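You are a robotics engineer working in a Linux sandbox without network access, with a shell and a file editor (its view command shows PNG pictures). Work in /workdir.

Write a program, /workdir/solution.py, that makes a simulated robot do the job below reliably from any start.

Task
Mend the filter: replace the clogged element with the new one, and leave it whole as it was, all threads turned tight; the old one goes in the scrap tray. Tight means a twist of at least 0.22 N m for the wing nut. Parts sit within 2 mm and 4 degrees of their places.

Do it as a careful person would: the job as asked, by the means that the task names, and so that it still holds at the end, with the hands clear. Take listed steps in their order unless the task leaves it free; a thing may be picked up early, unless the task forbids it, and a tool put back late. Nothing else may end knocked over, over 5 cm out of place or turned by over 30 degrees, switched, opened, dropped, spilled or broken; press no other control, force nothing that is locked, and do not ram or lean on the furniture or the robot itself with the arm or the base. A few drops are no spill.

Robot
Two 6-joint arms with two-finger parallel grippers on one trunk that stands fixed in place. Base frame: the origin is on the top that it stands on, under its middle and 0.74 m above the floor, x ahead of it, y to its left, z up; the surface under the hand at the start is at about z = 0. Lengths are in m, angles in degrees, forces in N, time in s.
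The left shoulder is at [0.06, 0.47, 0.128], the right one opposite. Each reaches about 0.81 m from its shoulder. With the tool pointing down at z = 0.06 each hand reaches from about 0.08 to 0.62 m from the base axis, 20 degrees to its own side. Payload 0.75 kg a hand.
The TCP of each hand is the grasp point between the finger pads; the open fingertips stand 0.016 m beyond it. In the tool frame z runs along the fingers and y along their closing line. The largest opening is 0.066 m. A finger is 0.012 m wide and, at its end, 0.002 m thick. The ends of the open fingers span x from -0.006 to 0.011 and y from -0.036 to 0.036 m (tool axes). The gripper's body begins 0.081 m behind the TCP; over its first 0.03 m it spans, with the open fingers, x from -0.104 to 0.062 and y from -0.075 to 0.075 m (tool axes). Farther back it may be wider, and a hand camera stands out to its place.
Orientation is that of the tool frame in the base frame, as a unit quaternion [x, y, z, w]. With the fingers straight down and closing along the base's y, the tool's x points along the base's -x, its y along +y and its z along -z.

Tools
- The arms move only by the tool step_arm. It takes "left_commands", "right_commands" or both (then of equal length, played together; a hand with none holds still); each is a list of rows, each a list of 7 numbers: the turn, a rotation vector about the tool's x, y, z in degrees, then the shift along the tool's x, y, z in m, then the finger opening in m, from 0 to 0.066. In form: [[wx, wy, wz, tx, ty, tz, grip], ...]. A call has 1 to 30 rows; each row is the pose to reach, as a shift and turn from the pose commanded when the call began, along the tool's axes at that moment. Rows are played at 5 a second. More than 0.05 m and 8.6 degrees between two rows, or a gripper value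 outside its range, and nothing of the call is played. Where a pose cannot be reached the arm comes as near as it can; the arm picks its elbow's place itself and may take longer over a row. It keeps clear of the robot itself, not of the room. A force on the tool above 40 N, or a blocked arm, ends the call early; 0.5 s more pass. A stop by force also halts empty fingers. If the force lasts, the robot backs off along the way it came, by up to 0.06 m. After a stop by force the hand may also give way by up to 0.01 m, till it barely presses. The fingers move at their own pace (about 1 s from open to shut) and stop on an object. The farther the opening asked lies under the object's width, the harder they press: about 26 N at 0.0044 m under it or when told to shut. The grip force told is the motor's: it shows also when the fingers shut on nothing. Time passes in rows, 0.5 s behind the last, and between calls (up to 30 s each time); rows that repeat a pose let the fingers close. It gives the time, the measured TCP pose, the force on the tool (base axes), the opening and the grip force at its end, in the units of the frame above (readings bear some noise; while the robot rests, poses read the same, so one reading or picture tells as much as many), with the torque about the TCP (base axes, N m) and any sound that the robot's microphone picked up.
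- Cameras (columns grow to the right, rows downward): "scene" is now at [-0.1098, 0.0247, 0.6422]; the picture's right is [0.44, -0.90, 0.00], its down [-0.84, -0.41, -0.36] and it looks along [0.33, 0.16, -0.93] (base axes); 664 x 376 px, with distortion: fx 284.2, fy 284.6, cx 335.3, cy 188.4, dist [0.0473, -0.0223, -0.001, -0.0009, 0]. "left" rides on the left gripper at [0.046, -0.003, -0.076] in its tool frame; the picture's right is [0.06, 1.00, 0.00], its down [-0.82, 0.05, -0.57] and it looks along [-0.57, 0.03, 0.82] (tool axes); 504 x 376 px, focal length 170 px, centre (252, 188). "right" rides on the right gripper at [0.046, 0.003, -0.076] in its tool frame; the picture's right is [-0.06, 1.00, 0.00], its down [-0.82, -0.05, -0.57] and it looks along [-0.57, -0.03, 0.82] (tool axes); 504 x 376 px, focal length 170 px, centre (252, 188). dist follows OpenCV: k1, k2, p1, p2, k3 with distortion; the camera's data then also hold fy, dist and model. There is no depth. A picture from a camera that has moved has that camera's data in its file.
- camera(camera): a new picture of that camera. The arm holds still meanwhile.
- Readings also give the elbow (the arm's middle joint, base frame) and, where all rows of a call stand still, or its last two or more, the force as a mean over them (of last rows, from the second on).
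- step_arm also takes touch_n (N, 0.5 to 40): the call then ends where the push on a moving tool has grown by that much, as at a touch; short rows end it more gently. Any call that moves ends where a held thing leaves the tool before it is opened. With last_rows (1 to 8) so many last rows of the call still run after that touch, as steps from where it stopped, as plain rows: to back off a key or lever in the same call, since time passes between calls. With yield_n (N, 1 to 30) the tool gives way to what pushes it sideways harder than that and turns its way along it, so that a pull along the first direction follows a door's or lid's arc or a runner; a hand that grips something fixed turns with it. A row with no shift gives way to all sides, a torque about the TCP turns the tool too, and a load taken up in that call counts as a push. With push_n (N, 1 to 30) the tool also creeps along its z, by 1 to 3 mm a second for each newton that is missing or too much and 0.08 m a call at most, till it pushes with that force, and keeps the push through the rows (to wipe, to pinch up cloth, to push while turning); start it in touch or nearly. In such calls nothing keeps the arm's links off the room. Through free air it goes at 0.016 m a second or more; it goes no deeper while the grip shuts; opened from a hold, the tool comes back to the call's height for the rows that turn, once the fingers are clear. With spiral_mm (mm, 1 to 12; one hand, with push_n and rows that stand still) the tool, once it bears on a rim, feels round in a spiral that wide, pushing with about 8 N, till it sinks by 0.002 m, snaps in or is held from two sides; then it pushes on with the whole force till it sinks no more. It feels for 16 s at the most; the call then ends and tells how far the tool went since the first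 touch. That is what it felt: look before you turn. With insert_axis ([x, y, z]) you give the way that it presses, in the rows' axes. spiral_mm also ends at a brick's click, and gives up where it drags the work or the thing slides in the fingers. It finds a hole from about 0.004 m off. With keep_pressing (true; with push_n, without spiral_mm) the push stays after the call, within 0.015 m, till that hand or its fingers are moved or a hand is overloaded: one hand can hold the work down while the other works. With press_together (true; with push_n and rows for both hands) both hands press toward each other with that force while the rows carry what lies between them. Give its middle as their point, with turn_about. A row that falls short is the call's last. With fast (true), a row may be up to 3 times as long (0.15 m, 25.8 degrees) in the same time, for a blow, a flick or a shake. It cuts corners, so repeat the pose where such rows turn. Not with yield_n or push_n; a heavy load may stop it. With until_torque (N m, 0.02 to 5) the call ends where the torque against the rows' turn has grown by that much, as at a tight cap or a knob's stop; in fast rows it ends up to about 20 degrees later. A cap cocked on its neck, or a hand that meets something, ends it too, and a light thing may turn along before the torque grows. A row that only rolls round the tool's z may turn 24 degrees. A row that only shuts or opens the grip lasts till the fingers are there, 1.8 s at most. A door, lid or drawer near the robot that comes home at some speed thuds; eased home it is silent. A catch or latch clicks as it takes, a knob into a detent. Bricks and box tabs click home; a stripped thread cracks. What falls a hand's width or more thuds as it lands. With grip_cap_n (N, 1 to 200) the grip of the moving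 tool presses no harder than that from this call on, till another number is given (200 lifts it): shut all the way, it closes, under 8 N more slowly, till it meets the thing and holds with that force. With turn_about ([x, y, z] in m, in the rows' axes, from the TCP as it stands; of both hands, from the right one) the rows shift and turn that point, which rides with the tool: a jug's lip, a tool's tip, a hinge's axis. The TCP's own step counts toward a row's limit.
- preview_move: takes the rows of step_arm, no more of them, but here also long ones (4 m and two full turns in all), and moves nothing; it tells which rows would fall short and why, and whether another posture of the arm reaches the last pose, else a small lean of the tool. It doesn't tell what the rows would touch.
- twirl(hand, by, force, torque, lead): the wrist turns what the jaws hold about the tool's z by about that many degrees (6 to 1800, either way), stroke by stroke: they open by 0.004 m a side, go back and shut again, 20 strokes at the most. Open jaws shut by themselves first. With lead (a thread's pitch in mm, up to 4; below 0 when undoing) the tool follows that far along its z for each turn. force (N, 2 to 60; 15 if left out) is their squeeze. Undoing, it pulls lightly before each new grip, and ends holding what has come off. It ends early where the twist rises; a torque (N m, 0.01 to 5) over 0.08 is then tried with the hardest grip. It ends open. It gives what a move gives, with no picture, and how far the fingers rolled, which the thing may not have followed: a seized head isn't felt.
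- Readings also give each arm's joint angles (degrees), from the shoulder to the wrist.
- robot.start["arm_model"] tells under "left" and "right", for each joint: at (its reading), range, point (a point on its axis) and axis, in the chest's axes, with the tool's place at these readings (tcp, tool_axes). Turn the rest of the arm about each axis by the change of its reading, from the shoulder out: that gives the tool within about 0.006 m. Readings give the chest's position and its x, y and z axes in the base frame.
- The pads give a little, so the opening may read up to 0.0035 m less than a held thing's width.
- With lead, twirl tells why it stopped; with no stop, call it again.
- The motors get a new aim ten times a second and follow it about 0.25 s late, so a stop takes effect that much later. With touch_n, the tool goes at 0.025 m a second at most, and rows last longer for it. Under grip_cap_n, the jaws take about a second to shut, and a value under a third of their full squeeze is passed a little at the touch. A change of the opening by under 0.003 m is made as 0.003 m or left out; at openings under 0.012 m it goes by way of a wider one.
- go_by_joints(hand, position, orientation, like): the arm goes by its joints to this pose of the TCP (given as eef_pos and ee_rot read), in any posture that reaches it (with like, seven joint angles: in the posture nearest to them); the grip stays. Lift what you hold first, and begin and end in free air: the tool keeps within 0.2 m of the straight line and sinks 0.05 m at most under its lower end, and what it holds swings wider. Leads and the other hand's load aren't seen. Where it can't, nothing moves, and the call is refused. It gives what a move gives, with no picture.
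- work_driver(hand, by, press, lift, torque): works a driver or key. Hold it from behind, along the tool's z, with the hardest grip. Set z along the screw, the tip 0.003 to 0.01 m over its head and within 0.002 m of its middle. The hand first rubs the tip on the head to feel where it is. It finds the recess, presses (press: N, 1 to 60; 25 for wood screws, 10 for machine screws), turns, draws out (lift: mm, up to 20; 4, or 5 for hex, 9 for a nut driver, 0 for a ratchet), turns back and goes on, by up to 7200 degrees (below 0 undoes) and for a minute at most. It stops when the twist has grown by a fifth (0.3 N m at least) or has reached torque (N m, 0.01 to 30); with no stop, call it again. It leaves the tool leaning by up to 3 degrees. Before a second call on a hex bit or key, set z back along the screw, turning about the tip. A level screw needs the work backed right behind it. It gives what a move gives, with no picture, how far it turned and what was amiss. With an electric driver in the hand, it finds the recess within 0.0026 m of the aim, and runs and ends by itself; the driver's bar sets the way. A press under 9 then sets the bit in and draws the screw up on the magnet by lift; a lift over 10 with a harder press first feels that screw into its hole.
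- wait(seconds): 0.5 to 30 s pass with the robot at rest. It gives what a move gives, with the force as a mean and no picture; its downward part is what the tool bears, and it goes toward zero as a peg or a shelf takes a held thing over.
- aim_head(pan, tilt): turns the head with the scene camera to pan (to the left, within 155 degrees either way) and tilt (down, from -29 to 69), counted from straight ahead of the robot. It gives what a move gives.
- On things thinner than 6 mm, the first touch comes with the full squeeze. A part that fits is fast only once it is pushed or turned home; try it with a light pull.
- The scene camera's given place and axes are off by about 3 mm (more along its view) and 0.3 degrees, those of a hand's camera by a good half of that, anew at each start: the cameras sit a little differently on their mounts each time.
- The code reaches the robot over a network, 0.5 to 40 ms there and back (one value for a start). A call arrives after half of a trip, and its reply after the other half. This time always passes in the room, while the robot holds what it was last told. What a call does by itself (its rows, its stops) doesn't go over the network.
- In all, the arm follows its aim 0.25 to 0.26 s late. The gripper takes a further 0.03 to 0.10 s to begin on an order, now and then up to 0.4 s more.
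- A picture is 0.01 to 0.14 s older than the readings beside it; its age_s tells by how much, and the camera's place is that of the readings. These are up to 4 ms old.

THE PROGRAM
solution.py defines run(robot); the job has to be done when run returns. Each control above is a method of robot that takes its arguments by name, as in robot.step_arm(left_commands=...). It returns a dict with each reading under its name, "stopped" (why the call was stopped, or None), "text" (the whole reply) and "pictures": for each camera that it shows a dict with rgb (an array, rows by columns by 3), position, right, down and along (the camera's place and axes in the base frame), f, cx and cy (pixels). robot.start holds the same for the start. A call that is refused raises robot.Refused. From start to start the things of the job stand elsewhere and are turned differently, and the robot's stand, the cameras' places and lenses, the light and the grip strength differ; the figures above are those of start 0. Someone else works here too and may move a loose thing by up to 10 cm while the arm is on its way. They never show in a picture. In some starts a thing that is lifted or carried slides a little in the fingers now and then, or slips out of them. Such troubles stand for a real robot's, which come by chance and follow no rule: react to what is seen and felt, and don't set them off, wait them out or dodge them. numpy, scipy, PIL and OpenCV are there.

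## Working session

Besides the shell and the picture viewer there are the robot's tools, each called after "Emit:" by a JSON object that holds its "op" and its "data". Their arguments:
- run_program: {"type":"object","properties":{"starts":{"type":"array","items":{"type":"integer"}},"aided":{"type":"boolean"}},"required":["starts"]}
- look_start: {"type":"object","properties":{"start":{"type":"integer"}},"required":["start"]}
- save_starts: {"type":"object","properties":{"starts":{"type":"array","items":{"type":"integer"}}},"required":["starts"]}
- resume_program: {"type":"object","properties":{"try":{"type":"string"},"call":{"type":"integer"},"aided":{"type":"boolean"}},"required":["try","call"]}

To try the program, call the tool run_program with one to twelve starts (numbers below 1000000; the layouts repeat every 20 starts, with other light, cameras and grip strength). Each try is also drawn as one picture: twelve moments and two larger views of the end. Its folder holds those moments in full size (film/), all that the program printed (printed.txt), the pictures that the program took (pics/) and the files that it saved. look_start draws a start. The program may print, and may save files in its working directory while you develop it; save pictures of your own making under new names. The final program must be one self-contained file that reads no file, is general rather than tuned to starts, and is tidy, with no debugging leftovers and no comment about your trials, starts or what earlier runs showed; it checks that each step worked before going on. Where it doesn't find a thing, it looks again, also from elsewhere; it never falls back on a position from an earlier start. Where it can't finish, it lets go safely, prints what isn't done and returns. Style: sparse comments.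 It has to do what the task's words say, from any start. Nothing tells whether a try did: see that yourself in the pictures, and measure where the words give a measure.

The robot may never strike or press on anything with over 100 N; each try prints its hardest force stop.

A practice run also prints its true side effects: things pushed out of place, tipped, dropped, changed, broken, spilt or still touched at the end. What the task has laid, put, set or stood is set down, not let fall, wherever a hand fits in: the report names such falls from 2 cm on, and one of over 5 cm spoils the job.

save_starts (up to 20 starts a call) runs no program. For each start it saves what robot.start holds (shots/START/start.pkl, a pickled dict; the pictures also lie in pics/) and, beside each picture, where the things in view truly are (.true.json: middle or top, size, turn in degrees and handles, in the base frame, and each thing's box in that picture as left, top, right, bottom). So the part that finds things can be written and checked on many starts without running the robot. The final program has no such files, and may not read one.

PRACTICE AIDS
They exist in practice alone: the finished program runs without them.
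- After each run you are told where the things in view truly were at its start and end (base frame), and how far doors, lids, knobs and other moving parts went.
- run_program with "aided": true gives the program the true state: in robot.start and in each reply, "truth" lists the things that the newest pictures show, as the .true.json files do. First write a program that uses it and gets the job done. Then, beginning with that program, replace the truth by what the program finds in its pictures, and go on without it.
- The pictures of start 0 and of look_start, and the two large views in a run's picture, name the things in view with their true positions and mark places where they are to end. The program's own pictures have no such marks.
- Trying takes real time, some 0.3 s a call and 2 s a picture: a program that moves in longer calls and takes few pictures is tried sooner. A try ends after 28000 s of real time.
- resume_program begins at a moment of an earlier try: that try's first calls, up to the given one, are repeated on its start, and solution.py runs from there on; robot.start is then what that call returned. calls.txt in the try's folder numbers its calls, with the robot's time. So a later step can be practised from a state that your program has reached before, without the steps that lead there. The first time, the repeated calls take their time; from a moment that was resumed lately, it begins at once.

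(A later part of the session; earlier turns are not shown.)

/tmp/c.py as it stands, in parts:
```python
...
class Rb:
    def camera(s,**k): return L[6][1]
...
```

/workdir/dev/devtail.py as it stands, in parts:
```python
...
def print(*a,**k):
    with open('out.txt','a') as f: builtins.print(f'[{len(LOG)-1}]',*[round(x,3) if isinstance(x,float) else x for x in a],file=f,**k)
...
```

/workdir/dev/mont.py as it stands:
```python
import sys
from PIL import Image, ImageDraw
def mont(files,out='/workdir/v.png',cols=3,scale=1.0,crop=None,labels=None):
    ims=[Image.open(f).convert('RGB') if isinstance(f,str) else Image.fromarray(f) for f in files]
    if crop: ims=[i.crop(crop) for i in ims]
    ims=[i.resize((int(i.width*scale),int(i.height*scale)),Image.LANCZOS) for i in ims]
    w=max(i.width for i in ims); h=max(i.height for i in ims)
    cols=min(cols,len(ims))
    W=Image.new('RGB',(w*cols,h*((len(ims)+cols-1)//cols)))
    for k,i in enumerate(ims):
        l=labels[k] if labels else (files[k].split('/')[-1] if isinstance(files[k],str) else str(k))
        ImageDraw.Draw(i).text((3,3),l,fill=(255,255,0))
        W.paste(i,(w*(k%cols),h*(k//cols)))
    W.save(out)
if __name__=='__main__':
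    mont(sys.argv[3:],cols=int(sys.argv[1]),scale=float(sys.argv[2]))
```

Emit:
{"op": "run_program", "data": {"starts": [900,903,904,907,909,911,912,915,916,918,921,926]}}

```text
start 900: the program ran to its end; ended at 561 s after 336 calls; force stops 0; side effects: none; picture: runs/047_start900/film.png
truly, at the start (base frame, m): new element middle [0.288, 0.066, 0.028], turned -68.0 degrees; filter cover middle [0.31, -0.07, 0.067], turned -90.0 degrees; wing nut middle [0.31, -0.07, 0.116], turned -90.0 degrees; scrap tray top [0.217, 0.201, 0.004], turned -66.0 degrees; scrap tray middle [0.217, 0.201, 0.015], turned -66.0 degrees; gauging probe middle [0.22, 0.42, 0.066], turned -90.0 degrees; filter leaflet middle [0.512, -0.035, 0.133], turned -96.0 degrees; probe slide middle [0.359, 0.482, 0.079], slid to 0.0 (shut 0.0, open 0.042); swing arm middle [0.373, 0.497, 0.08], turned to 80.0 degrees (shut 0.0, open 80.0)
truly, at the end (base frame, m): new element middle [0.31, -0.07, 0.062], turned -98.0 degrees; filter cover middle [0.31, -0.071, 0.067], turned 63.0 degrees; wing nut middle [0.31, -0.07, 0.116], turned -65.0 degrees; clogged element middle [0.214, 0.201, 0.032], turned -45.0 degrees; scrap tray top [0.217, 0.201, 0.004], turned -66.0 degrees; gauging probe middle [0.22, 0.42, 0.066], turned -90.0 degrees; probe slide middle [0.359, 0.482, 0.079], slid to 0.0 (shut 0.0, open 0.042); swing arm middle [0.373, 0.497, 0.08], turned to 80.0 degrees (shut 0.0, open 80.0); probe leaflet middle [0.569, 0.59, 0.133], turned -90.0 degrees; scrap tray middle [0.217, 0.201, 0.015], turned -66.0 degrees; copper test workpiece middle [0.31, 0.78, 0.008], turned -90.0 degrees
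truly, parts that move: probe slide slides from 0 (shut) to 42 (open) mm: 0 at the start, 0 to 0 on the way, 0 at the end; swing arm turns from 0 (shut) to 80 (open) degrees: 80 at the start, 80 to 80 on the way, 80 at the end
The filter is mended and the clogged element is in the scrap tray.

start 903: the program ran to its end; ended at 518 s after 312 calls; force stops 0; side effects: none; picture: runs/047_start903/film.png
truly, at the start (base frame, m): new element middle [0.404, 0.043, 0.028], turned 153.0 degrees; filter cover middle [0.36, -0.12, 0.067], turned -90.0 degrees; wing nut middle [0.36, -0.12, 0.116], turned -90.0 degrees; scrap tray top [0.218, 0.115, 0.004], turned -50.0 degrees; scrap tray middle [0.218, 0.115, 0.015], turned -50.0 degrees; gauging probe middle [0.27, 0.37, 0.066], turned -90.0 degrees; filter leaflet middle [0.586, -0.069, 0.133], turned -90.0 degrees; probe slide middle [0.409, 0.432, 0.079], slid to 0.0 (shut 0.0, open 0.042); swing arm middle [0.423, 0.447, 0.08], turned to 80.0 degrees (shut 0.0, open 80.0)
truly, at the end (base frame, m): new element middle [0.361, -0.12, 0.062], turned 168.0 degrees; filter cover middle [0.36, -0.12, 0.067], turned -90.0 degrees; wing nut middle [0.36, -0.12, 0.116], turned -69.0 degrees; clogged element middle [0.219, 0.116, 0.032], turned -31.0 degrees; scrap tray top [0.218, 0.115, 0.004], turned -50.0 degrees; gauging probe middle [0.27, 0.37, 0.066], turned -90.0 degrees; probe slide middle [0.409, 0.432, 0.079], slid to 0.0 (shut 0.0, open 0.042); swing arm middle [0.423, 0.447, 0.08], turned to 80.0 degrees (shut 0.0, open 80.0); copper test workpiece middle [0.36, 0.73, 0.008], turned -90.0 degrees; probe leaflet middle [0.619, 0.54, 0.133], turned -90.0 degrees
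truly, parts that move: probe slide slides from 0 (shut) to 42 (open) mm: 0 at the start, 0 to 0 on the way, 0 at the end; swing arm turns from 0 (shut) to 80 (open) degrees: 80 at the start, 80 to 80 on the way, 80 at the end
The filter is mended and the clogged element is in the scrap tray.

start 904: the program ran to its end; ended at 492 s after 296 calls; force stops 0; side effects: none; picture: runs/047_start904/film.png
truly, at the start (base frame, m): new element middle [0.249, 0.005, 0.028], turned 33.0 degrees; filter cover middle [0.31, -0.17, 0.067], turned -90.0 degrees; wing nut middle [0.31, -0.17, 0.116], turned -90.0 degrees; scrap tray top [0.359, -0.039, 0.004], turned -8.0 degrees; swing arm middle [0.373, 0.397, 0.08], turned to 80.0 degrees (shut 0.0, open 80.0); probe slide middle [0.359, 0.382, 0.079], slid to 0.0 (shut 0.0, open 0.042); gauging probe middle [0.22, 0.32, 0.066], turned -90.0 degrees; probe leaflet middle [0.569, 0.49, 0.133], turned -90.0 degrees; copper test workpiece middle [0.31, 0.68, 0.008], turned -90.0 degrees; scrap tray middle [0.359, -0.039, 0.015], turned -8.0 degrees; filter leaflet middle [0.56, -0.039, 0.133], turned -95.0 degrees
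truly, at the end (base frame, m): filter cover middle [0.31, -0.17, 0.067], turned -93.0 degrees; wing nut middle [0.31, -0.17, 0.116], turned -65.0 degrees; clogged element middle [0.356, -0.038, 0.032], turned -33.0 degrees; scrap tray top [0.359, -0.039, 0.004], turned -8.0 degrees; swing arm middle [0.373, 0.397, 0.08], turned to 80.0 degrees (shut 0.0, open 80.0); probe slide middle [0.359, 0.382, 0.079], slid to 0.0 (shut 0.0, open 0.042); gauging probe middle [0.22, 0.32, 0.066], turned -90.0 degrees; probe leaflet middle [0.569, 0.49, 0.133], turned -90.0 degrees; copper test workpiece middle [0.31, 0.68, 0.008], turned -90.0 degrees
truly, parts that move: swing arm turns from 0 (shut) to 80 (open) degrees: 80 at the start, 80 to 80 on the way, 80 at the end; probe slide slides from 0 (shut) to 42 (open) mm: 0 at the start, 0 to 0 on the way, 0 at the end
The filter is mended and the clogged element is in the scrap tray.

start 907: the program ran to its end; ended at 512 s after 304 calls; force stops 0; side effects: none; picture: runs/047_start907/film.png
truly, at the start (base frame, m): new element middle [0.273, 0.015, 0.028], turned -136.0 degrees; filter cover middle [0.31, -0.17, 0.067], turned -90.0 degrees; wing nut middle [0.31, -0.17, 0.116], turned -90.0 degrees; scrap tray top [0.296, 0.136, 0.004], turned -107.0 degrees; swing arm middle [0.373, 0.397, 0.08], turned to 80.0 degrees (shut 0.0, open 80.0); probe slide middle [0.359, 0.382, 0.079], slid to 0.0 (shut 0.0, open 0.042); probe leaflet middle [0.569, 0.49, 0.133], turned -90.0 degrees; filter leaflet middle [0.506, -0.226, 0.133], turned -80.0 degrees; gauging probe middle [0.22, 0.32, 0.066], turned -90.0 degrees; copper test workpiece middle [0.31, 0.68, 0.008], turned -90.0 degrees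; scrap tray middle [0.296, 0.136, 0.015], turned -107.0 degrees
truly, at the end (base frame, m): filter cover middle [0.31, -0.169, 0.067], turned -92.0 degrees; wing nut middle [0.31, -0.17, 0.116], turned -64.0 degrees; clogged element middle [0.29, 0.138, 0.032], turned -54.0 degrees; scrap tray top [0.296, 0.136, 0.004], turned -107.0 degrees; swing arm middle [0.373, 0.397, 0.08], turned to 80.0 degrees (shut 0.0, open 80.0); probe slide middle [0.359, 0.382, 0.079], slid to 0.0 (shut 0.0, open 0.042); gauging probe middle [0.22, 0.32, 0.066], turned -90.0 degrees; probe leaflet middle [0.569, 0.49, 0.133], turned -90.0 degrees; copper test workpiece middle [0.31, 0.68, 0.008], turned -90.0 degrees; filter leaflet middle [0.506, -0.226, 0.133], turned -80.0 degrees; scrap tray middle [0.296, 0.136, 0.015], turned -107.0 degrees
truly, parts that move: swing arm turns from 0 (shut) to 80 (open) degrees: 80 at the start, 80 to 80 on the way, 80 at the end; probe slide slides from 0 (shut) to 42 (open) mm: 0 at the start, 0 to 0 on the way, 0 at the end
Trouble: the cover slipped out of the fingers.
The filter is mended and the clogged element is in the scrap tray.

start 909: the program ran to its end; ended at 538 s after 321 calls; force stops 0; side effects: none; picture: runs/047_start909/film.png
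truly, at the start (base frame, m): new element middle [0.223, 0.072, 0.028], turned 132.0 degrees; filter cover middle [0.36, -0.12, 0.067], turned -90.0 degrees; wing nut middle [0.36, -0.12, 0.116], turned -90.0 degrees; scrap tray top [0.383, 0.057, 0.004], turned -173.0 degrees; scrap tray middle [0.383, 0.057, 0.015], turned -173.0 degrees; gauging probe middle [0.27, 0.37, 0.066], turned -90.0 degrees; filter leaflet middle [0.599, -0.151, 0.133], turned -94.0 degrees; probe slide middle [0.409, 0.432, 0.079], slid to 0.0 (shut 0.0, open 0.042); swing arm middle [0.423, 0.447, 0.08], turned to 80.0 degrees (shut 0.0, open 80.0)
truly, at the end (base frame, m): new element middle [0.36, -0.119, 0.062], turned 102.0 degrees; filter cover middle [0.36, -0.12, 0.067], turned -89.0 degrees; wing nut middle [0.36, -0.12, 0.116], turned -68.0 degrees; clogged element middle [0.387, 0.06, 0.032], turned -92.0 degrees; scrap tray top [0.383, 0.057, 0.004], turned -173.0 degrees; gauging probe middle [0.27, 0.37, 0.066], turned -90.0 degrees; probe slide middle [0.409, 0.432, 0.079], slid to 0.0 (shut 0.0, open 0.042); swing arm middle [0.423, 0.447, 0.08], turned to 80.0 degrees (shut 0.0, open 80.0); copper test workpiece middle [0.36, 0.73, 0.008], turned -90.0 degrees; probe leaflet middle [0.619, 0.54, 0.133], turned -90.0 degrees
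truly, parts that move: probe slide slides from 0 (shut) to 42 (open) mm: 0 at the start, 0 to 0 on the way, 0 at the end; swing arm turns from 0 (shut) to 80 (open) degrees: 80 at the start, 80 to 80 on the way, 80 at the end
Trouble: the collar slipped out of the fingers.
The filter is mended and the clogged element is in the scrap tray.

start 911: the program ran to its end; ended at 517 s after 310 calls; force stops 0; side effects: none; picture: runs/047_start911/film.png
truly, at the start (base frame, m): new element middle [0.358, 0.023, 0.028], turned 34.0 degrees; filter cover middle [0.36, -0.12, 0.067], turned -90.0 degrees; wing nut middle [0.36, -0.12, 0.116], turned -90.0 degrees; scrap tray top [0.163, 0.007, 0.004], turned -69.0 degrees; scrap tray middle [0.163, 0.007, 0.015], turned -69.0 degrees; filter leaflet middle [0.6, -0.082, 0.133], turned -85.0 degrees; gauging probe middle [0.27, 0.37, 0.066], turned -90.0 degrees
truly, at the end (base frame, m): new element middle [0.361, -0.12, 0.062], turned 49.0 degrees; filter cover middle [0.36, -0.12, 0.067], turned -89.0 degrees; wing nut middle [0.36, -0.12, 0.116], turned -68.0 degrees; clogged element middle [0.164, 0.007, 0.032], turned -90.0 degrees; scrap tray top [0.163, 0.007, 0.004], turned -69.0 degrees; gauging probe middle [0.27, 0.37, 0.066], turned -90.0 degrees; probe slide middle [0.409, 0.432, 0.079], slid to 0.0 (shut 0.0, open 0.042); swing arm middle [0.423, 0.447, 0.08], turned to 80.0 degrees (shut 0.0, open 80.0); copper test workpiece middle [0.36, 0.73, 0.008], turned -90.0 degrees; probe leaflet middle [0.619, 0.54, 0.133], turned -90.0 degrees
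truly, parts that move: probe slide slides from 0 (shut) to 42 (open) mm: 0 at the start, 0 to 0 on the way, 0 at the end; swing arm turns from 0 (shut) to 80 (open) degrees: 80 at the start, 80 to 80 on the way, 80 at the end
The filter is mended and the clogged element is in the scrap tray.

start 912: the program ran to its end; ended at 517 s after 296 calls; force stops 0; side effects: none; picture: runs/047_start912/film.png
truly, at the start (base frame, m): new element middle [0.14, -0.243, 0.028], turned 174.0 degrees; filter cover middle [0.26, -0.22, 0.067], turned -90.0 degrees; wing nut middle [0.26, -0.22, 0.116], turned -90.0 degrees; scrap tray top [0.39, 0.008, 0.004], turned -82.0 degrees; probe leaflet middle [0.519, 0.44, 0.133], turned -90.0 degrees; filter leaflet middle [0.441, -0.345, 0.133], turned -92.0 degrees; swing arm middle [0.323, 0.347, 0.08], turned to 80.0 degrees (shut 0.0, open 80.0); probe slide middle [0.309, 0.332, 0.079], slid to 0.0 (shut 0.0, open 0.042); copper test workpiece middle [0.26, 0.63, 0.008], turned -90.0 degrees; gauging probe middle [0.17, 0.27, 0.066], turned -90.0 degrees
truly, at the end (base frame, m): filter cover middle [0.26, -0.22, 0.067], turned -91.0 degrees; wing nut middle [0.26, -0.22, 0.116], turned -67.0 degrees; clogged element middle [0.388, 0.012, 0.032], turned -78.0 degrees; scrap tray top [0.39, 0.008, 0.004], turned -82.0 degrees; swing arm middle [0.323, 0.347, 0.08], turned to 80.0 degrees (shut 0.0, open 80.0); probe slide middle [0.309, 0.332, 0.079], slid to 0.0 (shut 0.0, open 0.042); filter leaflet middle [0.441, -0.345, 0.133], turned -92.0 degrees; gauging probe middle [0.17, 0.27, 0.066], turned -90.0 degrees; probe leaflet middle [0.519, 0.44, 0.133], turned -90.0 degrees; copper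 test workpiece middle [0.26, 0.63, 0.008], turned -90.0 degrees
truly, parts that move: swing arm turns from 0 (shut) to 80 (open) degrees: 80 at the start, 80 to 80 on the way, 80 at the end; probe slide slides from 0 (shut) to 42 (open) mm: 0 at the start, 0 to 0 on the way, 0 at the end
The filter is mended and the clogged element is in the scrap tray.

start 915: the program ran to its end; ended at 488 s after 294 calls; force stops 0; side effects: none; picture: runs/047_start915/film.png
truly, at the start (base frame, m): new element middle [0.337, -0.008, 0.028], turned 123.0 degrees; filter cover middle [0.36, -0.12, 0.067], turned -90.0 degrees; wing nut middle [0.36, -0.12, 0.116], turned -90.0 degrees; scrap tray top [0.252, 0.154, 0.004], turned -86.0 degrees; scrap tray middle [0.252, 0.154, 0.015], turned -86.0 degrees; filter leaflet middle [0.608, -0.124, 0.133], turned -86.0 degrees; gauging probe middle [0.27, 0.37, 0.066], turned -90.0 degrees; probe slide middle [0.409, 0.432, 0.079], slid to 0.0 (shut 0.0, open 0.042)
truly, at the end (base frame, m): new element middle [0.361, -0.12, 0.062], turned 123.0 degrees; filter cover middle [0.36, -0.119, 0.067], turned -90.0 degrees; wing nut middle [0.36, -0.12, 0.116], turned -64.0 degrees; clogged element middle [0.25, 0.155, 0.032], turned -61.0 degrees; scrap tray top [0.252, 0.154, 0.004], turned -86.0 degrees; gauging probe middle [0.27, 0.37, 0.066], turned -90.0 degrees; probe slide middle [0.409, 0.432, 0.079], slid to 0.0 (shut 0.0, open 0.042); swing arm middle [0.423, 0.447, 0.08], turned to 80.0 degrees (shut 0.0, open 80.0); copper test workpiece middle [0.36, 0.73, 0.008], turned -90.0 degrees; probe leaflet middle [0.619, 0.54, 0.133], turned -90.0 degrees; scrap tray middle [0.252,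 0.154, 0.015], turned -86.0 degrees
truly, parts that move: probe slide slides from 0 (shut) to 42 (open) mm: 0 at the start, 0 to 0 on the way, 0 at the end; swing arm turns from 0 (shut) to 80 (open) degrees: 80 at the start, 80 to 80 on the way, 80 at the end
The filter is mended and the clogged element is in the scrap tray.

start 916: the program ran to its end; ended at 545 s after 308 calls; force stops 0; side effects: none; picture: runs/047_start916/film.png
truly, at the start (base frame, m): new element middle [0.169, -0.055, 0.028], turned -115.0 degrees; filter cover middle [0.31, -0.12, 0.067], turned -90.0 degrees; wing nut middle [0.31, -0.12, 0.116], turned -90.0 degrees; scrap tray top [0.299, 0.187, 0.004], turned -75.0 degrees; filter leaflet middle [0.539, -0.113, 0.133], turned -85.0 degrees; scrap tray middle [0.299, 0.187, 0.015], turned -75.0 degrees; gauging probe middle [0.22, 0.37, 0.066], turned -90.0 degrees; probe slide middle [0.359, 0.432, 0.079], slid to 0.0 (shut 0.0, open 0.042)
truly, at the end (base frame, m): new element middle [0.309, -0.12, 0.062], turned -115.0 degrees; filter cover middle [0.31, -0.121, 0.067], turned -78.0 degrees; wing nut middle [0.31, -0.12, 0.116], turned -67.0 degrees; clogged element middle [0.301, 0.19, 0.032], turned -44.0 degrees; scrap tray top [0.299, 0.187, 0.004], turned -75.0 degrees; probe slide middle [0.359, 0.432, 0.079], slid to 0.0 (shut 0.0, open 0.042); swing arm middle [0.373, 0.447, 0.08], turned to 80.0 degrees (shut 0.0, open 80.0); gauging probe middle [0.22, 0.37, 0.066], turned -90.0 degrees; probe leaflet middle [0.569, 0.54, 0.133], turned -90.0 degrees; copper test workpiece middle [0.31, 0.73, 0.008], turned -90.0 degrees; scrap tray middle [0.299, 0.187, 0.015], turned -75.0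 degrees
truly, parts that move: probe slide slides from 0 (shut) to 42 (open) mm: 0 at the start, 0 to 0 on the way, 0 at the end; swing arm turns from 0 (shut) to 80 (open) degrees: 80 at the start, 80 to 80 on the way, 80 at the end
Trouble: the collar slipped out of the fingers.
Trouble: the cover slipped out of the fingers.
The filter is mended and the clogged element is in the scrap tray.

start 918: the program ran to its end; ended at 514 s after 292 calls; force stops 0; side effects: none; picture: runs/047_start918/film.png
truly, at the start (base frame, m): new element middle [0.369, -0.005, 0.028], turned 35.0 degrees; filter cover middle [0.36, -0.12, 0.067], turned -90.0 degrees; wing nut middle [0.36, -0.12, 0.116], turned -90.0 degrees; scrap tray top [0.248, 0.133, 0.004], turned -62.0 degrees; scrap tray middle [0.248, 0.133, 0.015], turned -62.0 degrees; gauging probe middle [0.27, 0.37, 0.066], turned -90.0 degrees; filter leaflet middle [0.59, -0.21, 0.133], turned -88.0 degrees; probe slide middle [0.409, 0.432, 0.079], slid to 0.0 (shut 0.0, open 0.042); swing arm middle [0.423, 0.447, 0.08], turned to 80.0 degrees (shut 0.0, open 80.0)
truly, at the end (base frame, m): new element middle [0.36, -0.12, 0.062], turned 18.0 degrees; filter cover middle [0.36, -0.12, 0.067], turned -90.0 degrees; wing nut middle [0.36, -0.12, 0.116], turned -68.0 degrees; clogged element middle [0.246, 0.132, 0.032], turned -46.0 degrees; scrap tray top [0.248, 0.133, 0.004], turned -62.0 degrees; gauging probe middle [0.27, 0.37, 0.066], turned -90.0 degrees; probe slide middle [0.409, 0.432, 0.079], slid to 0.0 (shut 0.0, open 0.042); swing arm middle [0.423, 0.447, 0.08], turned to 80.0 degrees (shut 0.0, open 80.0); copper test workpiece middle [0.36, 0.73, 0.008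], turned -90.0 degrees; probe leaflet middle [0.619, 0.54, 0.133], turned -90.0 degrees; scrap tray middle [0.248, 0.133, 0.015], turned -62.0 degrees
truly, parts that move: probe slide slides from 0 (shut) to 42 (open) mm: 0 at the start, 0 to 0 on the way, 0 at the end; swing arm turns from 0 (shut) to 80 (open) degrees: 80 at the start, 80 to 80 on the way, 80 at the end
The filter is mended and the clogged element is in the scrap tray.

start 921: the program ran to its end; ended at 502 s after 291 calls; force stops 0; side effects: none; picture: runs/047_start921/film.png
truly, at the start (base frame, m): new element middle [0.196, -0.11, 0.028], turned 138.0 degrees; filter cover middle [0.36, -0.12, 0.067], turned -90.0 degrees; wing nut middle [0.36, -0.12, 0.116], turned -90.0 degrees; scrap tray top [0.363, 0.004, 0.004], turned 82.0 degrees; swing arm middle [0.423, 0.447, 0.08], turned to 80.0 degrees (shut 0.0, open 80.0); probe slide middle [0.409, 0.432, 0.079], slid to 0.0 (shut 0.0, open 0.042); gauging probe middle [0.27, 0.37, 0.066], turned -90.0 degrees; probe leaflet middle [0.619, 0.54, 0.133], turned -90.0 degrees; filter leaflet middle [0.588, -0.115, 0.133], turned -100.0 degrees; copper test workpiece middle [0.36, 0.73, 0.008], turned -90.0 degrees; scrap tray middle [0.363, 0.004, 0.015], turned 82.0 degrees
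truly, at the end (base frame, m): filter cover middle [0.36, -0.12, 0.067], turned -90.0 degrees; wing nut middle [0.36, -0.12, 0.116], turned -64.0 degrees; clogged element middle [0.366, 0.006, 0.032], turned -75.0 degrees; scrap tray top [0.363, 0.004, 0.004], turned 82.0 degrees; gauging probe middle [0.27, 0.37, 0.066], turned -90.0 degrees; probe slide middle [0.409, 0.432, 0.079], slid to 0.0 (shut 0.0, open 0.042); swing arm middle [0.423, 0.447, 0.08], turned to 80.0 degrees (shut 0.0, open 80.0); copper test workpiece middle [0.36, 0.73, 0.008], turned -90.0 degrees; probe leaflet middle [0.619, 0.54, 0.133], turned -90.0 degrees
truly, parts that move: swing arm turns from 0 (shut) to 80 (open) degrees: 80 at the start, 80 to 80 on the way, 80 at the end; probe slide slides from 0 (shut) to 42 (open) mm: 0 at the start, 0 to 0 on the way, 0 at the end
The filter is mended and the clogged element is in the scrap tray.

start 926: the program ran to its end; ended at 508 s after 297 calls; force stops 0; side effects: none; picture: runs/047_start926/film.png
truly, at the start (base frame, m): new element middle [0.317, -0.024, 0.028], turned 140.0 degrees; filter cover middle [0.31, -0.12, 0.067], turned -90.0 degrees; wing nut middle [0.31, -0.12, 0.116], turned -90.0 degrees; scrap tray top [0.215, 0.08, 0.004], turned -178.0 degrees; scrap tray middle [0.215, 0.08, 0.015], turned -178.0 degrees; filter leaflet middle [0.527, -0.251, 0.133], turned -87.0 degrees; gauging probe middle [0.22, 0.37, 0.066], turned -90.0 degrees; probe slide middle [0.359, 0.432, 0.079], slid to 0.0 (shut 0.0, open 0.042); swing arm middle [0.373, 0.447, 0.08], turned to 80.0 degrees (shut 0.0, open 80.0)
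truly, at the end (base frame, m): new element middle [0.31, -0.12, 0.062], turned 109.0 degrees; filter cover middle [0.309, -0.12, 0.067], turned -90.0 degrees; wing nut middle [0.31, -0.12, 0.116], turned -65.0 degrees; clogged element middle [0.213, 0.082, 0.032], turned -119.0 degrees; scrap tray top [0.215, 0.08, 0.004], turned -178.0 degrees; probe slide middle [0.359, 0.432, 0.079], slid to 0.0 (shut 0.0, open 0.042); swing arm middle [0.373, 0.447, 0.08], turned to 80.0 degrees (shut 0.0, open 80.0); gauging probe middle [0.22, 0.37, 0.066], turned -90.0 degrees; probe leaflet middle [0.569, 0.54, 0.133], turned -90.0 degrees; copper test workpiece middle [0.31, 0.73, 0.008], turned -90.0 degrees; filter leaflet middle [0.527, -0.251, 0.133], turned -87.0 degrees
truly, parts that move: probe slide slides from 0 (shut) to 42 (open) mm: 0 at the start, 0 to 0 on the way, 0 at the end; swing arm turns from 0 (shut) to 80 (open) degrees: 80 at the start, 80 to 80 on the way, 80 at the end
The filter is mended and the clogged element is in the scrap tray.
```

View /workdir/runs/047_start900/film.png

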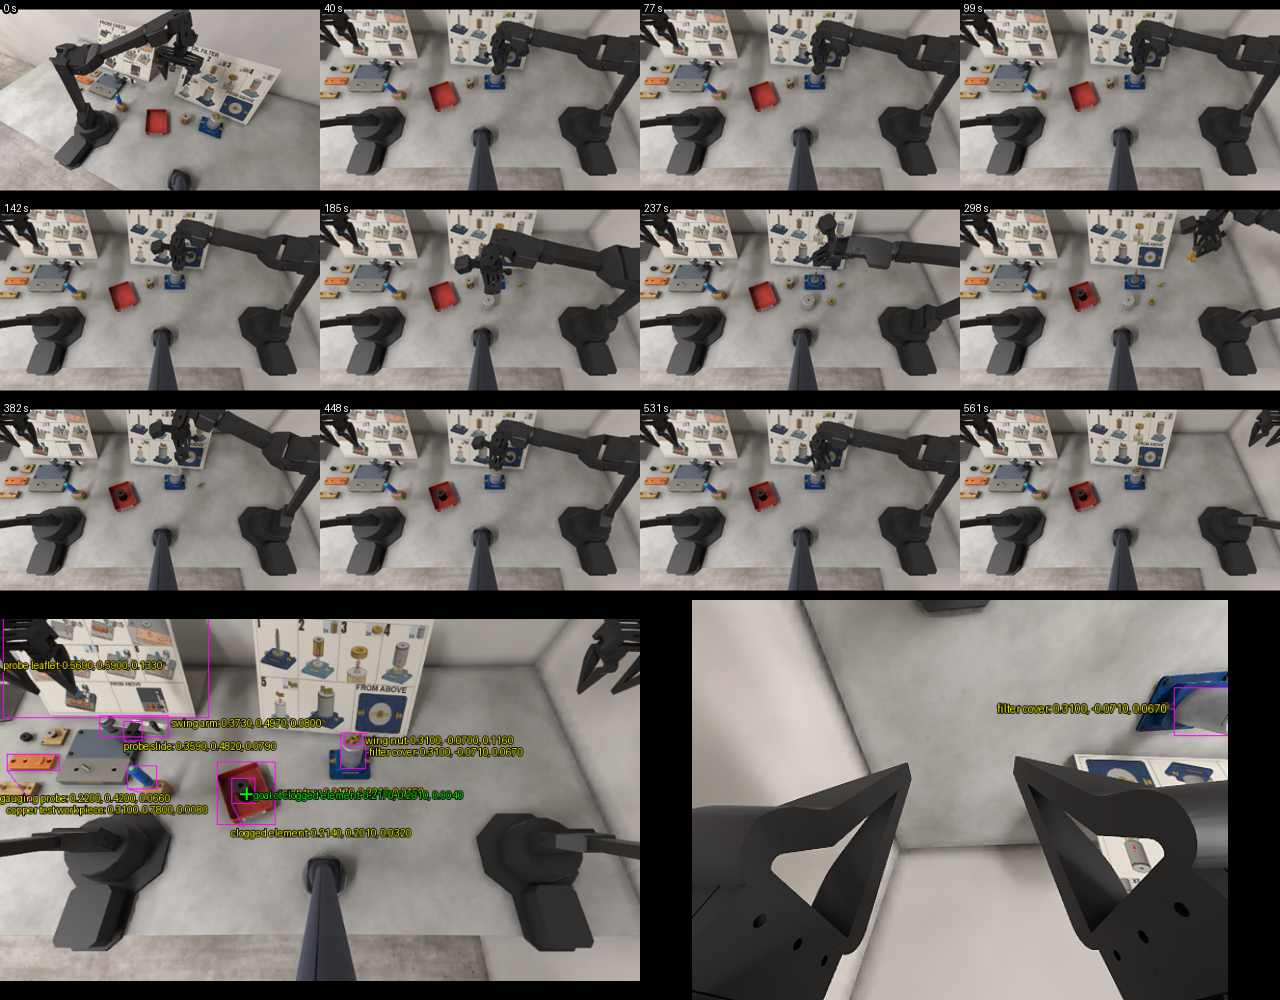

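```bash
cd /workdir; ls runs/047_start900; tail -22 runs/047_start900/calls.txt | cut -c1-220; grep -il "thud" runs/047_*/*.txt; ls runs/047_start900/pics | grep png | tr '\n' ' '
```

```text
calls.txt
film
film.png
pics
printed.txt
solution.py
315 525.0 s step_arm
316 531.5 s step_arm
317 532.2 s go_by_joints
318 533.7 s step_arm
319 535.2 s step_arm
320 536.8 s step_arm
321 538.3 s step_arm
322 539.8 s step_arm
323 541.3 s step_arm
324 542.9 s step_arm
325 544.4 s step_arm
326 545.9 s step_arm
327 547.4 s step_arm
328 549.0 s step_arm
329 550.5 s step_arm
330 552.0 s step_arm
331 552.7 s step_arm
332 554.0 s step_arm
333 554.0 s camera
334 556.5 s step_arm
335 560.9 s step_arm
336 560.9 s camera
000_left.png 000_right.png 000_scene.png 004_scene.png 007_right.png 008_right.png 010_right.png 013_right.png 015_right.png 018_right.png 021_right.png 029_right.png 042_right.png 065_right.png 100_right.png 115_scene.png 117_right.png 125_right.png 134_scene.png 136_right.png 143_right.png 154_scene.png 156_right.png 162_scene.png 164_right.png 175_scene.png 177_right.png 183_scene.png 186_right.png 188_right.png 193_scene.png 195_right.png 200_scene.png 202_right.png 204_right.png 212_right.png 222_right.png 224_scene.png 226_right.png 228_right.png 234_right.png 243_right.png 245_scene.png 247_right.png 249_right.png 255_right.png 265_right.png 267_scene.png 269_right.png 271_right.png 276_right.png 288_right.png 302_right.png 316_right.png 322_right.png 330_right.png 337_right.png 345_right.png 352_right.png 373_right.png 377_scene.png 
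```

```bash
cd /workdir && P=runs/047_start900/pics; python3 dev/mont.py 4 0.85 $P/010_right.png $P/125_right.png $P/136_right.png $P/143_right.png $P/247_right.png $P/249_right.png $P/265_right.png $P/373_right.png
```

```text
(no output)
```

View /workdir/v.png

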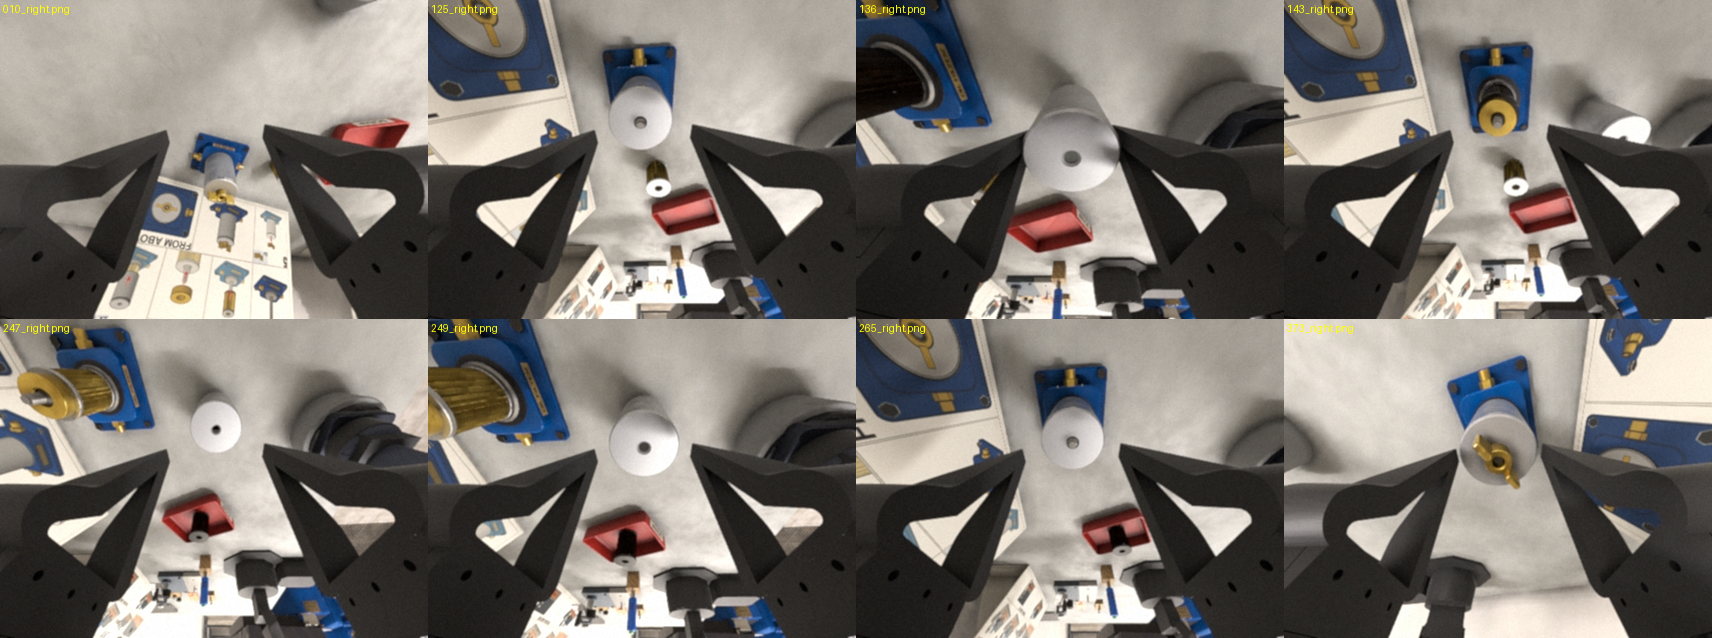

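```bash
cd /workdir && cp solution.py final_047.py && cat > solution.py <<'EOF'
def run(robot):
    r = robot.camera(camera="right")
    print(r["right_eef_pos"], [(t["name"], t.get("turn")) if isinstance(t, dict) else t for t in r.get("truth", [])][:6])
EOF
grep -n camera runs/047_start900/calls.txt | awk '{printf "%s@%s ", $1, $2}'
```

```text
4:4@4.4 6:6@14.0 7:7@14.2 9:9@17.6 11:11@20.4 13:13@24.5 15:15@26.7 18:18@31.3 24:24@39.7 35:35@56.9 53:53@84.8 81:81@125.1 94:94@146.9 96:96@150.9 103:103@162.4 110:110@173.8 112:112@177.7 118:118@187.9 128:128@203.4 130:130@207.5 135:135@214.9 137:137@218.4 147:147@237.5 149:149@242.1 154:154@254.1 157:157@260.7 159:159@262.8 163:163@269.7 165:165@275.3 170:170@282.6 172:172@286.9 174:174@288.9 181:181@301.2 190:190@316.8 192:192@318.9 194:194@322.8 196:196@324.7 202:202@334.8 210:210@345.9 212:212@347.9 214:214@351.4 216:216@353.4 222:222@363.8 231:231@379.5 233:233@381.6 235:235@385.1 237:237@387.5 242:242@396.8 253:253@414.3 266:266@434.5 279:279@455.0 285:285@467.3 292:292@480.3 299:299@493.0 306:306@508.9 313:313@521.9 333:333@554.0 336:336@560.9 
```

Emit:
{"op": "resume_program", "data": {"try": "047_start900", "call": 231, "aided": true}}

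```text
start 900: the program crashed; ended at 380 s after 1 calls; force stops 0; side effects: none; picture: runs/048_start900/film.png
truly, at the start (base frame, m): new element middle [0.288, 0.066, 0.028], turned -68.0 degrees; filter cover middle [0.31, -0.07, 0.067], turned -90.0 degrees; wing nut middle [0.31, -0.07, 0.116], turned -90.0 degrees; scrap tray top [0.217, 0.201, 0.004], turned -66.0 degrees; scrap tray middle [0.217, 0.201, 0.015], turned -66.0 degrees; gauging probe middle [0.22, 0.42, 0.066], turned -90.0 degrees; filter leaflet middle [0.512, -0.035, 0.133], turned -96.0 degrees; probe slide middle [0.359, 0.482, 0.079], slid to 0.0 (shut 0.0, open 0.042); swing arm middle [0.373, 0.497, 0.08], turned to 80.0 degrees (shut 0.0, open 80.0)
truly, at the end (base frame, m): new element middle [0.31, -0.07, 0.062], turned -98.0 degrees; filter cover middle [0.31, -0.069, 0.067], turned -90.0 degrees; wing nut middle [0.29, -0.211, 0.01], turned 120.0 degrees; clogged element middle [0.214, 0.201, 0.032], turned -45.0 degrees; scrap tray top [0.217, 0.201, 0.004], turned -66.0 degrees; filter leaflet middle [0.512, -0.035, 0.133], turned -96.0 degrees; gauging probe middle [0.22, 0.42, 0.066], turned -90.0 degrees; probe slide middle [0.359, 0.482, 0.079], slid to 0.0 (shut 0.0, open 0.042); swing arm middle [0.373, 0.497, 0.08], turned to 80.0 degrees (shut 0.0, open 80.0); scrap tray middle [0.217, 0.201, 0.015], turned -66.0 degrees; probe leaflet middle [0.569, 0.59, 0.133], turned -90.0 degrees; copper test workpiece middle [0.31, 0.78, 0.008], turned -90.0 degrees
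truly, parts that move: probe slide slides from 0 (shut) to 42 (open) mm: 0 at the start, 0 to 0 on the way, 0 at the end; swing arm turns from 0 (shut) to 80 (open) degrees: 80 at the start, 80 to 80 on the way, 80 at the end
Traceback (most recent call last):
  File "solution.py", line 3, in run
    print(r["right_eef_pos"], [(t["name"], t.get("turn")) if isinstance(t, dict) else t for t in r.get("truth", [])][:6])
          ~^^^^^^^^^^^^^^^^^
KeyError: 'right_eef_pos'
```

Emit:
{"op": "resume_program", "data": {"try": "047_start900", "call": 292, "aided": true}}

```text
start 900: the program crashed; ended at 480 s after 1 calls; force stops 0; side effects: filter cover is still touched; picture: runs/049_start900/film.png
truly, at the start (base frame, m): new element middle [0.288, 0.066, 0.028], turned -68.0 degrees; filter cover middle [0.31, -0.07, 0.067], turned -90.0 degrees; wing nut middle [0.31, -0.07, 0.116], turned -90.0 degrees; scrap tray top [0.217, 0.201, 0.004], turned -66.0 degrees; scrap tray middle [0.217, 0.201, 0.015], turned -66.0 degrees; gauging probe middle [0.22, 0.42, 0.066], turned -90.0 degrees; filter leaflet middle [0.512, -0.035, 0.133], turned -96.0 degrees; probe slide middle [0.359, 0.482, 0.079], slid to 0.0 (shut 0.0, open 0.042); swing arm middle [0.373, 0.497, 0.08], turned to 80.0 degrees (shut 0.0, open 80.0)
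truly, at the end (base frame, m): filter cover middle [0.309, -0.07, 0.067], turned 53.0 degrees; wing nut middle [0.31, -0.07, 0.118], turned -107.0 degrees; clogged element middle [0.214, 0.201, 0.032], turned -45.0 degrees; scrap tray top [0.217, 0.201, 0.004], turned -66.0 degrees; filter leaflet middle [0.512, -0.035, 0.133], turned -96.0 degrees; gauging probe middle [0.22, 0.42, 0.066], turned -90.0 degrees; probe slide middle [0.359, 0.482, 0.079], slid to 0.0 (shut 0.0, open 0.042); swing arm middle [0.373, 0.497, 0.08], turned to 80.0 degrees (shut 0.0, open 80.0); scrap tray middle [0.217, 0.201, 0.015], turned -66.0 degrees; probe leaflet middle [0.569, 0.59, 0.133], turned -90.0 degrees; copper test workpiece middle [0.31, 0.78, 0.008], turned -90.0 degrees
truly, parts that move: probe slide slides from 0 (shut) to 42 (open) mm: 0 at the start, 0 to 0 on the way, 0 at the end; swing arm turns from 0 (shut) to 80 (open) degrees: 80 at the start, 80 to 80 on the way, 80 at the end
Traceback (most recent call last):
  File "solution.py", line 3, in run
    print(r["right_eef_pos"], [(t["name"], t.get("turn")) if isinstance(t, dict) else t for t in r.get("truth", [])][:6])
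          ~^^^^^^^^^^^^^^^^^
KeyError: 'right_eef_pos'
```

```bash
cd /workdir && cp final_047.py solution.py; cat dev/devtail.py; for e in e11 e17; do echo "--- $e"; cat dev/$e.py; done; ls dev/e*.py; grep -l "twist\|proof\|torque" dev/e*.py
```

```text
import builtins, pickle, time, traceback
np.set_printoptions(precision=2, suppress=True, linewidth=200)
K=np.array([1000,1000,1000,1,1,1])
LOG=[]
def print(*a,**k):
    with open('out.txt','a') as f: builtins.print(f'[{len(LOG)-1}]',*[round(x,3) if isinstance(x,float) else x for x in a],file=f,**k)
class Spy:
    def __init__(s,r): s._r=r; s.start=r.start; s.Refused=r.Refused; LOG.append(('start',r.start))
    def __getattr__(s,n):
        def f(**k):
            o=getattr(s._r,n)(**k); o['args']=k; LOG.append((n,o))
            if o.get('stopped') : print('   stop:',o['stopped'].replace('stopped in ','').replace('(right hand)','')[:70 if 'as much as was asked' in o['stopped'] else 300])
            for key in o:
                if 'sound' in key or 'heard' in key or 'microphone' in key: print('   sound:',key,o[key])
            return o
        return f
def truth(name):
    for n,o in LOG[::-1]:
        for t in o.get('truth',[]):
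            if t['name']==name and 'centre' in t: return t
def state(job):
    parts=['nut','cover','collar','old','new','tray','filter']
    return dict(things={n:(getattr(job,n).pose,getattr(getattr(job,n),'held',None),getattr(job,n).level,getattr(job,n).fallen) for n in parts},
      stack=[n for p in job.stack for n in parts if getattr(job,n) is p],loose=[n for p in job.loose for n in parts if getattr(job,n) is p],
      rest={k:v for k,v in job.__dict__.items() if k not in parts+['robot','left','right','stack','loose','hands','order']},
      hands={h.side:({k:v for k,v in h.__dict__.items() if k not in('robot','load','reply')},[n for n in parts if getattr(job,n) is h.load]) for h in (job.left,job.right)})
def mark(job,tag):
    print('==',tag,job.right.reply['clock'],time.time()-T0); pickle.dump(state(job),open(f'state_{tag}.pkl','wb'))
def restore(robot,path):
    s=pickle.load(open(path,'rb'))
    real=robot.start; robot.start=pickle.load(open('/workdir/shots/0/start.pkl','rb')); job=Job(robot); robot.start=real
    for n,(p,h,*r) in s['things'].items(): t=getattr(job,n); t.pose=p; t.held=h; t.level,t.fallen=r or (0.,False)
    job.stack=[getattr(job,n) for n in s['stack']]; job.loose=[getattr(job,n) for n in s['loose'] if n!='tray']; job.__dict__.update(s['rest'])
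    for side,(d,load) in s['hands'].items():
        h=getattr(job,side); h.__dict__.update(d); h.load=getattr(job,load[0]) if load else None; h.read(robot.start)
    return job
def run(robot):
    global T0; T0=time.time()
    try: main(Spy(robot))
    except Exception: print(traceback.format_exc())
    finally: pickle.dump(LOG,open('log.pkl','wb'))

--- e11
def main(robot):
    work(robot,Job(robot))
--- e17
def main(robot):
    job=Job(robot)
    job.get_ready(); mark(job,'00')
    for k in range(2):
        try:
            if k: job.back_off()
            job.step(); mark(job,f'{k+1:02d}')
            if job.nut not in job.stack: break
        except Trouble as t:
            print('Trouble',t); mark(job,f'{k+1:02d}t')
dev/e1.py
dev/e10.py
dev/e11.py
dev/e12.py
dev/e13.py
dev/e14.py
dev/e15.py
dev/e16.py
dev/e17.py
dev/e18.py
dev/e19.py
dev/e2.py
dev/e3.py
dev/e4.py
dev/e5.py
dev/e6.py
dev/e7.py
dev/e8.py
dev/e9.py
dev/ed.py
dev/explib.py
dev/e10.py
dev/e13.py
dev/e6.py
dev/explib.py
```

```bash
cd /workdir && for r in 045_start707 046_start800 046_start819; do echo == $r; W=170 ./o $r 'stroke .* (True|False)|proof|closed wing|on rod wing' | tail -34; done
```

```text
== 045_start707
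[74] closed wing nut 0.017 0.017 [-2.13 0.95 21.02]
[82] closed wing nut 0.017 0.017 [ 0.78 0.22 17.8 ]
[225] closed wing nut 0.017 0.017 [-0.23 -1.19 17.29]
[244] on rod wing nut 0.56 0.95 [ 0.34 -0.09 111. -0.1 -0.03 66.43]
[245] closed wing nut 0.017 0.017 [-0.06 -0.21 17.33]
[246] stroke 180 False 110.205 [-1.6, -2.3, 4.1] [-0.03 -0.01 0.14] 397.6
[251] closed wing nut 0.017 0.017 [ 0.35 0.03 19.72]
[252] stroke 180 False 109.234 [-1.1, -2.3, 5.3] [-0.12 -0.03 0.13] 407.3
[256] on rod wing nut 0.67 0.87 [ 0.44 0.98 108.05 -0.05 -0.01 67.86]
[257] closed wing nut 0.017 0.017 [-1.6 0.21 20.1 ]
[258] stroke 180 True 107.169 [-0.9, -2.1, 5.8] [0. 0.04 0.12] 418.6
[262] on rod wing nut 0.71 0.86 [ 0.57 0.94 107.85 -0.02 0.02 68.6 ]
[263] closed wing nut 0.017 0.017 [-0.06 0.05 18.52]
[264] stroke 180 True 106.767 [0.3, -0.4, 8.3] [-0.22 0.1 0.17] 432.6
[268] on rod wing nut 0.72 0.87 [ 0.77 0.95 106.81 -0.18 -0.06 69.11]
[270] closed wing nut 0.017 0.017 [ 0.7 -0.36 17.33]
[271] stroke 180 True 105.844 [-4.8, -7.2, 6.6] [-0.02 -0.08 0.11] 447.6
[275] on rod wing nut 0.75 0.84 [ 0.61 0.71 107.02 -0.11 -0.05 70.29]
[277] closed wing nut 0.017 0.017 [ 1.43 -0.31 19.34]
[278] stroke 180 True 106.134 [-3.9, -5.1, 9.3] [-0.01 -0.08 0.18] 460.5
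[282] on rod wing nut 0.76 0.89 [ 0.45 0.62 106.51 -0.18 -0.08 70.37]
[285] closed wing nut 0.017 0.017 [ 0.45 -0.26 16.08]
[286] stroke 180 True 105.737 [-0.2, -0.4, 9.7] [-0.19 0.09 0.15] 476.0
[290] on rod wing nut 0.76 0.91 [ 0.34 0.24 106.25 -0.11 -0.07 70.83]
[293] closed wing nut 0.017 0.017 [-0.68 -0.24 19.86]
[294] stroke 180 True 105.183 [3.1, 1.8, 7.7] [-0.06 0.16 0.16] 490.9
[298] on rod wing nut 0.76 0.76 [ -0.07 0.35 105.81 -0.13 -0.07 72.44]
[300] closed wing nut 0.017 0.017 [ 0.34 0.28 17.05]
[301] stroke 180 True 105.026 [0.0, 0.1, 7.5] [-0.03 -0.02 0.16] 505.5
[305] on rod wing nut 0.76 0.94 [ 0.23 0.38 104.8 0.02 0.06 72.59]
[307] closed wing nut 0.017 0.017 [-0.19 -0.19 18.01]
[309] stroke 180 True 103.53 [1.4, 0.2, 2.9] [-0.08 0.38 0.08] 520.1
[310] proof 143.348 [-0.07 0.21 0.48] 0.13
[313] on rod wing nut 0.63 0.8 [ 1.11 0.63 105.47 0.18 0.16 114.07]
== 046_start800
[80] closed wing nut 0.017 0.017 [-0.96 -0.28 16.36]
[89] closed wing nut 0.017 0.017 [-0.59 0.09 18.15]
[238] closed wing nut 0.017 0.017 [ 0.57 0.5 17.23]
[250] on rod wing nut 0.71 0.92 [ 0.66 -0.16 111.37 -0.12 -0.08 69.83]
[252] closed wing nut 0.017 0.017 [ 1.07 -0.96 18.94]
[253] stroke 180 False 110.713 [-2.4, -6.9, 9.9] [-0.08 -0.05 0.14] 524.9
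[257] closed wing nut 0.017 0.017 [ 0.53 0.07 17.53]
[258] stroke 180 False 109.857 [1.8, 3.5, 7.1] [-0.03 0.07 0.09] 533.8
[262] on rod wing nut 0.72 0.77 [ 0.14 -0.27 110.66 0.04 -0.02 72.42]
[264] closed wing nut 0.017 0.017 [ 0.28 -0.75 19.16]
[265] stroke 180 False 109.789 [-1.8, -1.5, 7.9] [-0.11 0.01 0.12] 544.3
[269] closed wing nut 0.017 0.017 [ 0.65 -0.22 17.64]
[270] stroke 180 False 108.769 [1.8, 3.1, 6.2] [-0.01 0. 0.12] 553.5
[274] on rod wing nut 0.74 0.94 [ 0.31 -0.29 109.14 -0.08 -0.08 72.77]
[276] closed wing nut 0.017 0.017 [ 1.33 -0.91 19.97]
[277] stroke 180 False 108.284 [-0.5, -1.9, 11.8] [-0.31 0.09 0.15] 563.6
[281] closed wing nut 0.017 0.017 [ 0.32 -0.08 19.66]
[282] stroke 180 False 107.335 [1.1, 1.2, 2.7] [-0.1 -0.01 0.11] 572.4
[286] on rod wing nut 0.71 0.83 [ 0.37 -0.64 108.59 -0.04 -0.04 74.78]
[288] closed wing nut 0.017 0.017 [-0.42 -0.93 18.83]
[289] stroke 180 False 107.781 [-1.2, -1.7, 5.5] [-0.09 -0.14 0.12] 582.7
[293] closed wing nut 0.017 0.017 [ 0.7 -0.05 18.02]
[294] stroke 180 True 106.88 [1.6, 4.2, 6.6] [-0.17 0.01 0.14] 595.5
[298] on rod wing nut 0.62 0.86 [ 0.55 0.53 105.91 -0.12 -0.1 76.7 ]
[300] closed wing nut 0.017 0.017 [-0.62 -0.94 17.49]
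[301] stroke 180 True 104.804 [-0.9, -1.1, 5.7] [0. 0.14 0.11] 609.5
[305] on rod wing nut 0.62 0.86 [ 0.51 0.04 105.78 -0.1 -0.11 76.92]
[307] closed wing nut 0.017 0.017 [ 1.31 -1.1 20.32]
[309] stroke 180 True 104.699 [1.0, -0.6, 0.3] [0.11 0.19 0.06] 626.1
[310] proof 147.357 [-0.16 -0.07 0.27] 0.12
[311] proof 149.482 [ 0.01 -0.01 0.43] 0.12
[312] proof 151.604 [ 0.06 -0.06 0.43] 0.12
[313] proof 153.531 [ 0.07 -0.19 0.49] 0.12
[316] on rod wing nut 0.68 0.72 [ -1.49 -0.56 105.91 0.08 0.05 117.22]
== 046_start819
[76] closed wing nut 0.017 0.017 [-1.13 0.26 21.37]
[84] closed wing nut 0.017 0.017 [-0.28 0.23 17.36]
[209] closed wing nut 0.017 0.017 [-0.74 0.2 16.82]
[220] on rod wing nut 0.75 0.94 [ 0.49 0.39 111.11 -0.18 -0.11 70.4 ]
[222] closed wing nut 0.017 0.017 [ 0.7 -0.01 21.16]
[223] stroke 180 False 110.192 [2.1, -0.6, 11.3] [-0.27 0.1 0.15] 361.5
[227] closed wing nut 0.017 0.017 [-1.68 0.11 19.64]
[228] stroke 180 False 109.302 [2.9, 3.8, 1.7] [-0.1 0.14 0.11] 371.6
[232] on rod wing nut 0.75 0.9 [ 0.21 0.11 110.29 -0.11 -0.1 72.19]
[234] closed wing nut 0.017 0.017 [ 0.33 0.2 19.48]
[235] stroke 180 False 109.476 [0.3, 2.0, 8.6] [-0.2 0.21 0.09] 382.1
[240] closed wing nut 0.017 0.017 [ 0.13 0.17 17.79]
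[241] stroke 180 False 108.696 [-0.6, -0.5, 6.1] [-0.08 -0.07 0.15] 394.0
[245] on rod wing nut 0.75 0.97 [ 0.03 0.17 109.15 -0.12 -0.08 73.4 ]
[247] closed wing nut 0.017 0.017 [ 0.09 0.6 19.82]
[248] stroke 180 False 108.253 [2.4, 1.9, 8.0] [-0.17 0.07 0.09] 404.4
[252] closed wing nut 0.017 0.017 [-1.78 0.13 18.22]
[253] stroke 180 False 107.539 [0.6, 1.2, 2.1] [ 0.02 -0.06 0.11] 415.0
[257] on rod wing nut 0.66 0.89 [ -0.08 -0.15 108.03 -0.08 -0.06 75.68]
[259] closed wing nut 0.017 0.017 [-0.09 0.44 19.44]
[260] stroke 180 True 107.143 [1.5, 1.2, 5.0] [-0.08 0. 0.15] 429.4
[264] on rod wing nut 0.64 0.92 [ 0.39 0.19 106.81 -0.04 -0.03 76.05]
[265] closed wing nut 0.017 0.017 [-0.2 0.02 17.67]
[266] stroke 180 True 106.02 [-0.6, 0.4, 4.5] [ 0.02 -0.07 0.1 ] 443.4
[270] on rod wing nut 0.6 0.95 [ 0.18 0.16 106.64 -0.16 -0.12 76.75]
[272] closed wing nut 0.017 0.017 [ 0.09 0.28 19.63]
[273] stroke 180 True 105.841 [2.1, 2.1, 8.2] [-0.14 0.08 0.16] 459.0
[277] on rod wing nut 0.61 0.9 [ 0.07 -0.13 106.02 -0.15 -0.13 77.87]
[278] closed wing nut 0.017 0.017 [-0.11 0.27 18.64]
[280] stroke 180 True 104.934 [0.1, -2.0, -4.1] [ 0.14 -0.11 0.01] 474.5
[281] proof 141.664 [ 0.17 -0.03 0.35] 0.11
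[282] proof 144.187 [0.11 0.02 0.4 ] 0.11
[283] proof 146.287 [ 0.01 -0.05 0.47] 0.11
[286] on rod wing nut 0.69 0.78 [ 0.83 -0.22 105.73 0.16 0.1 117.16]
```

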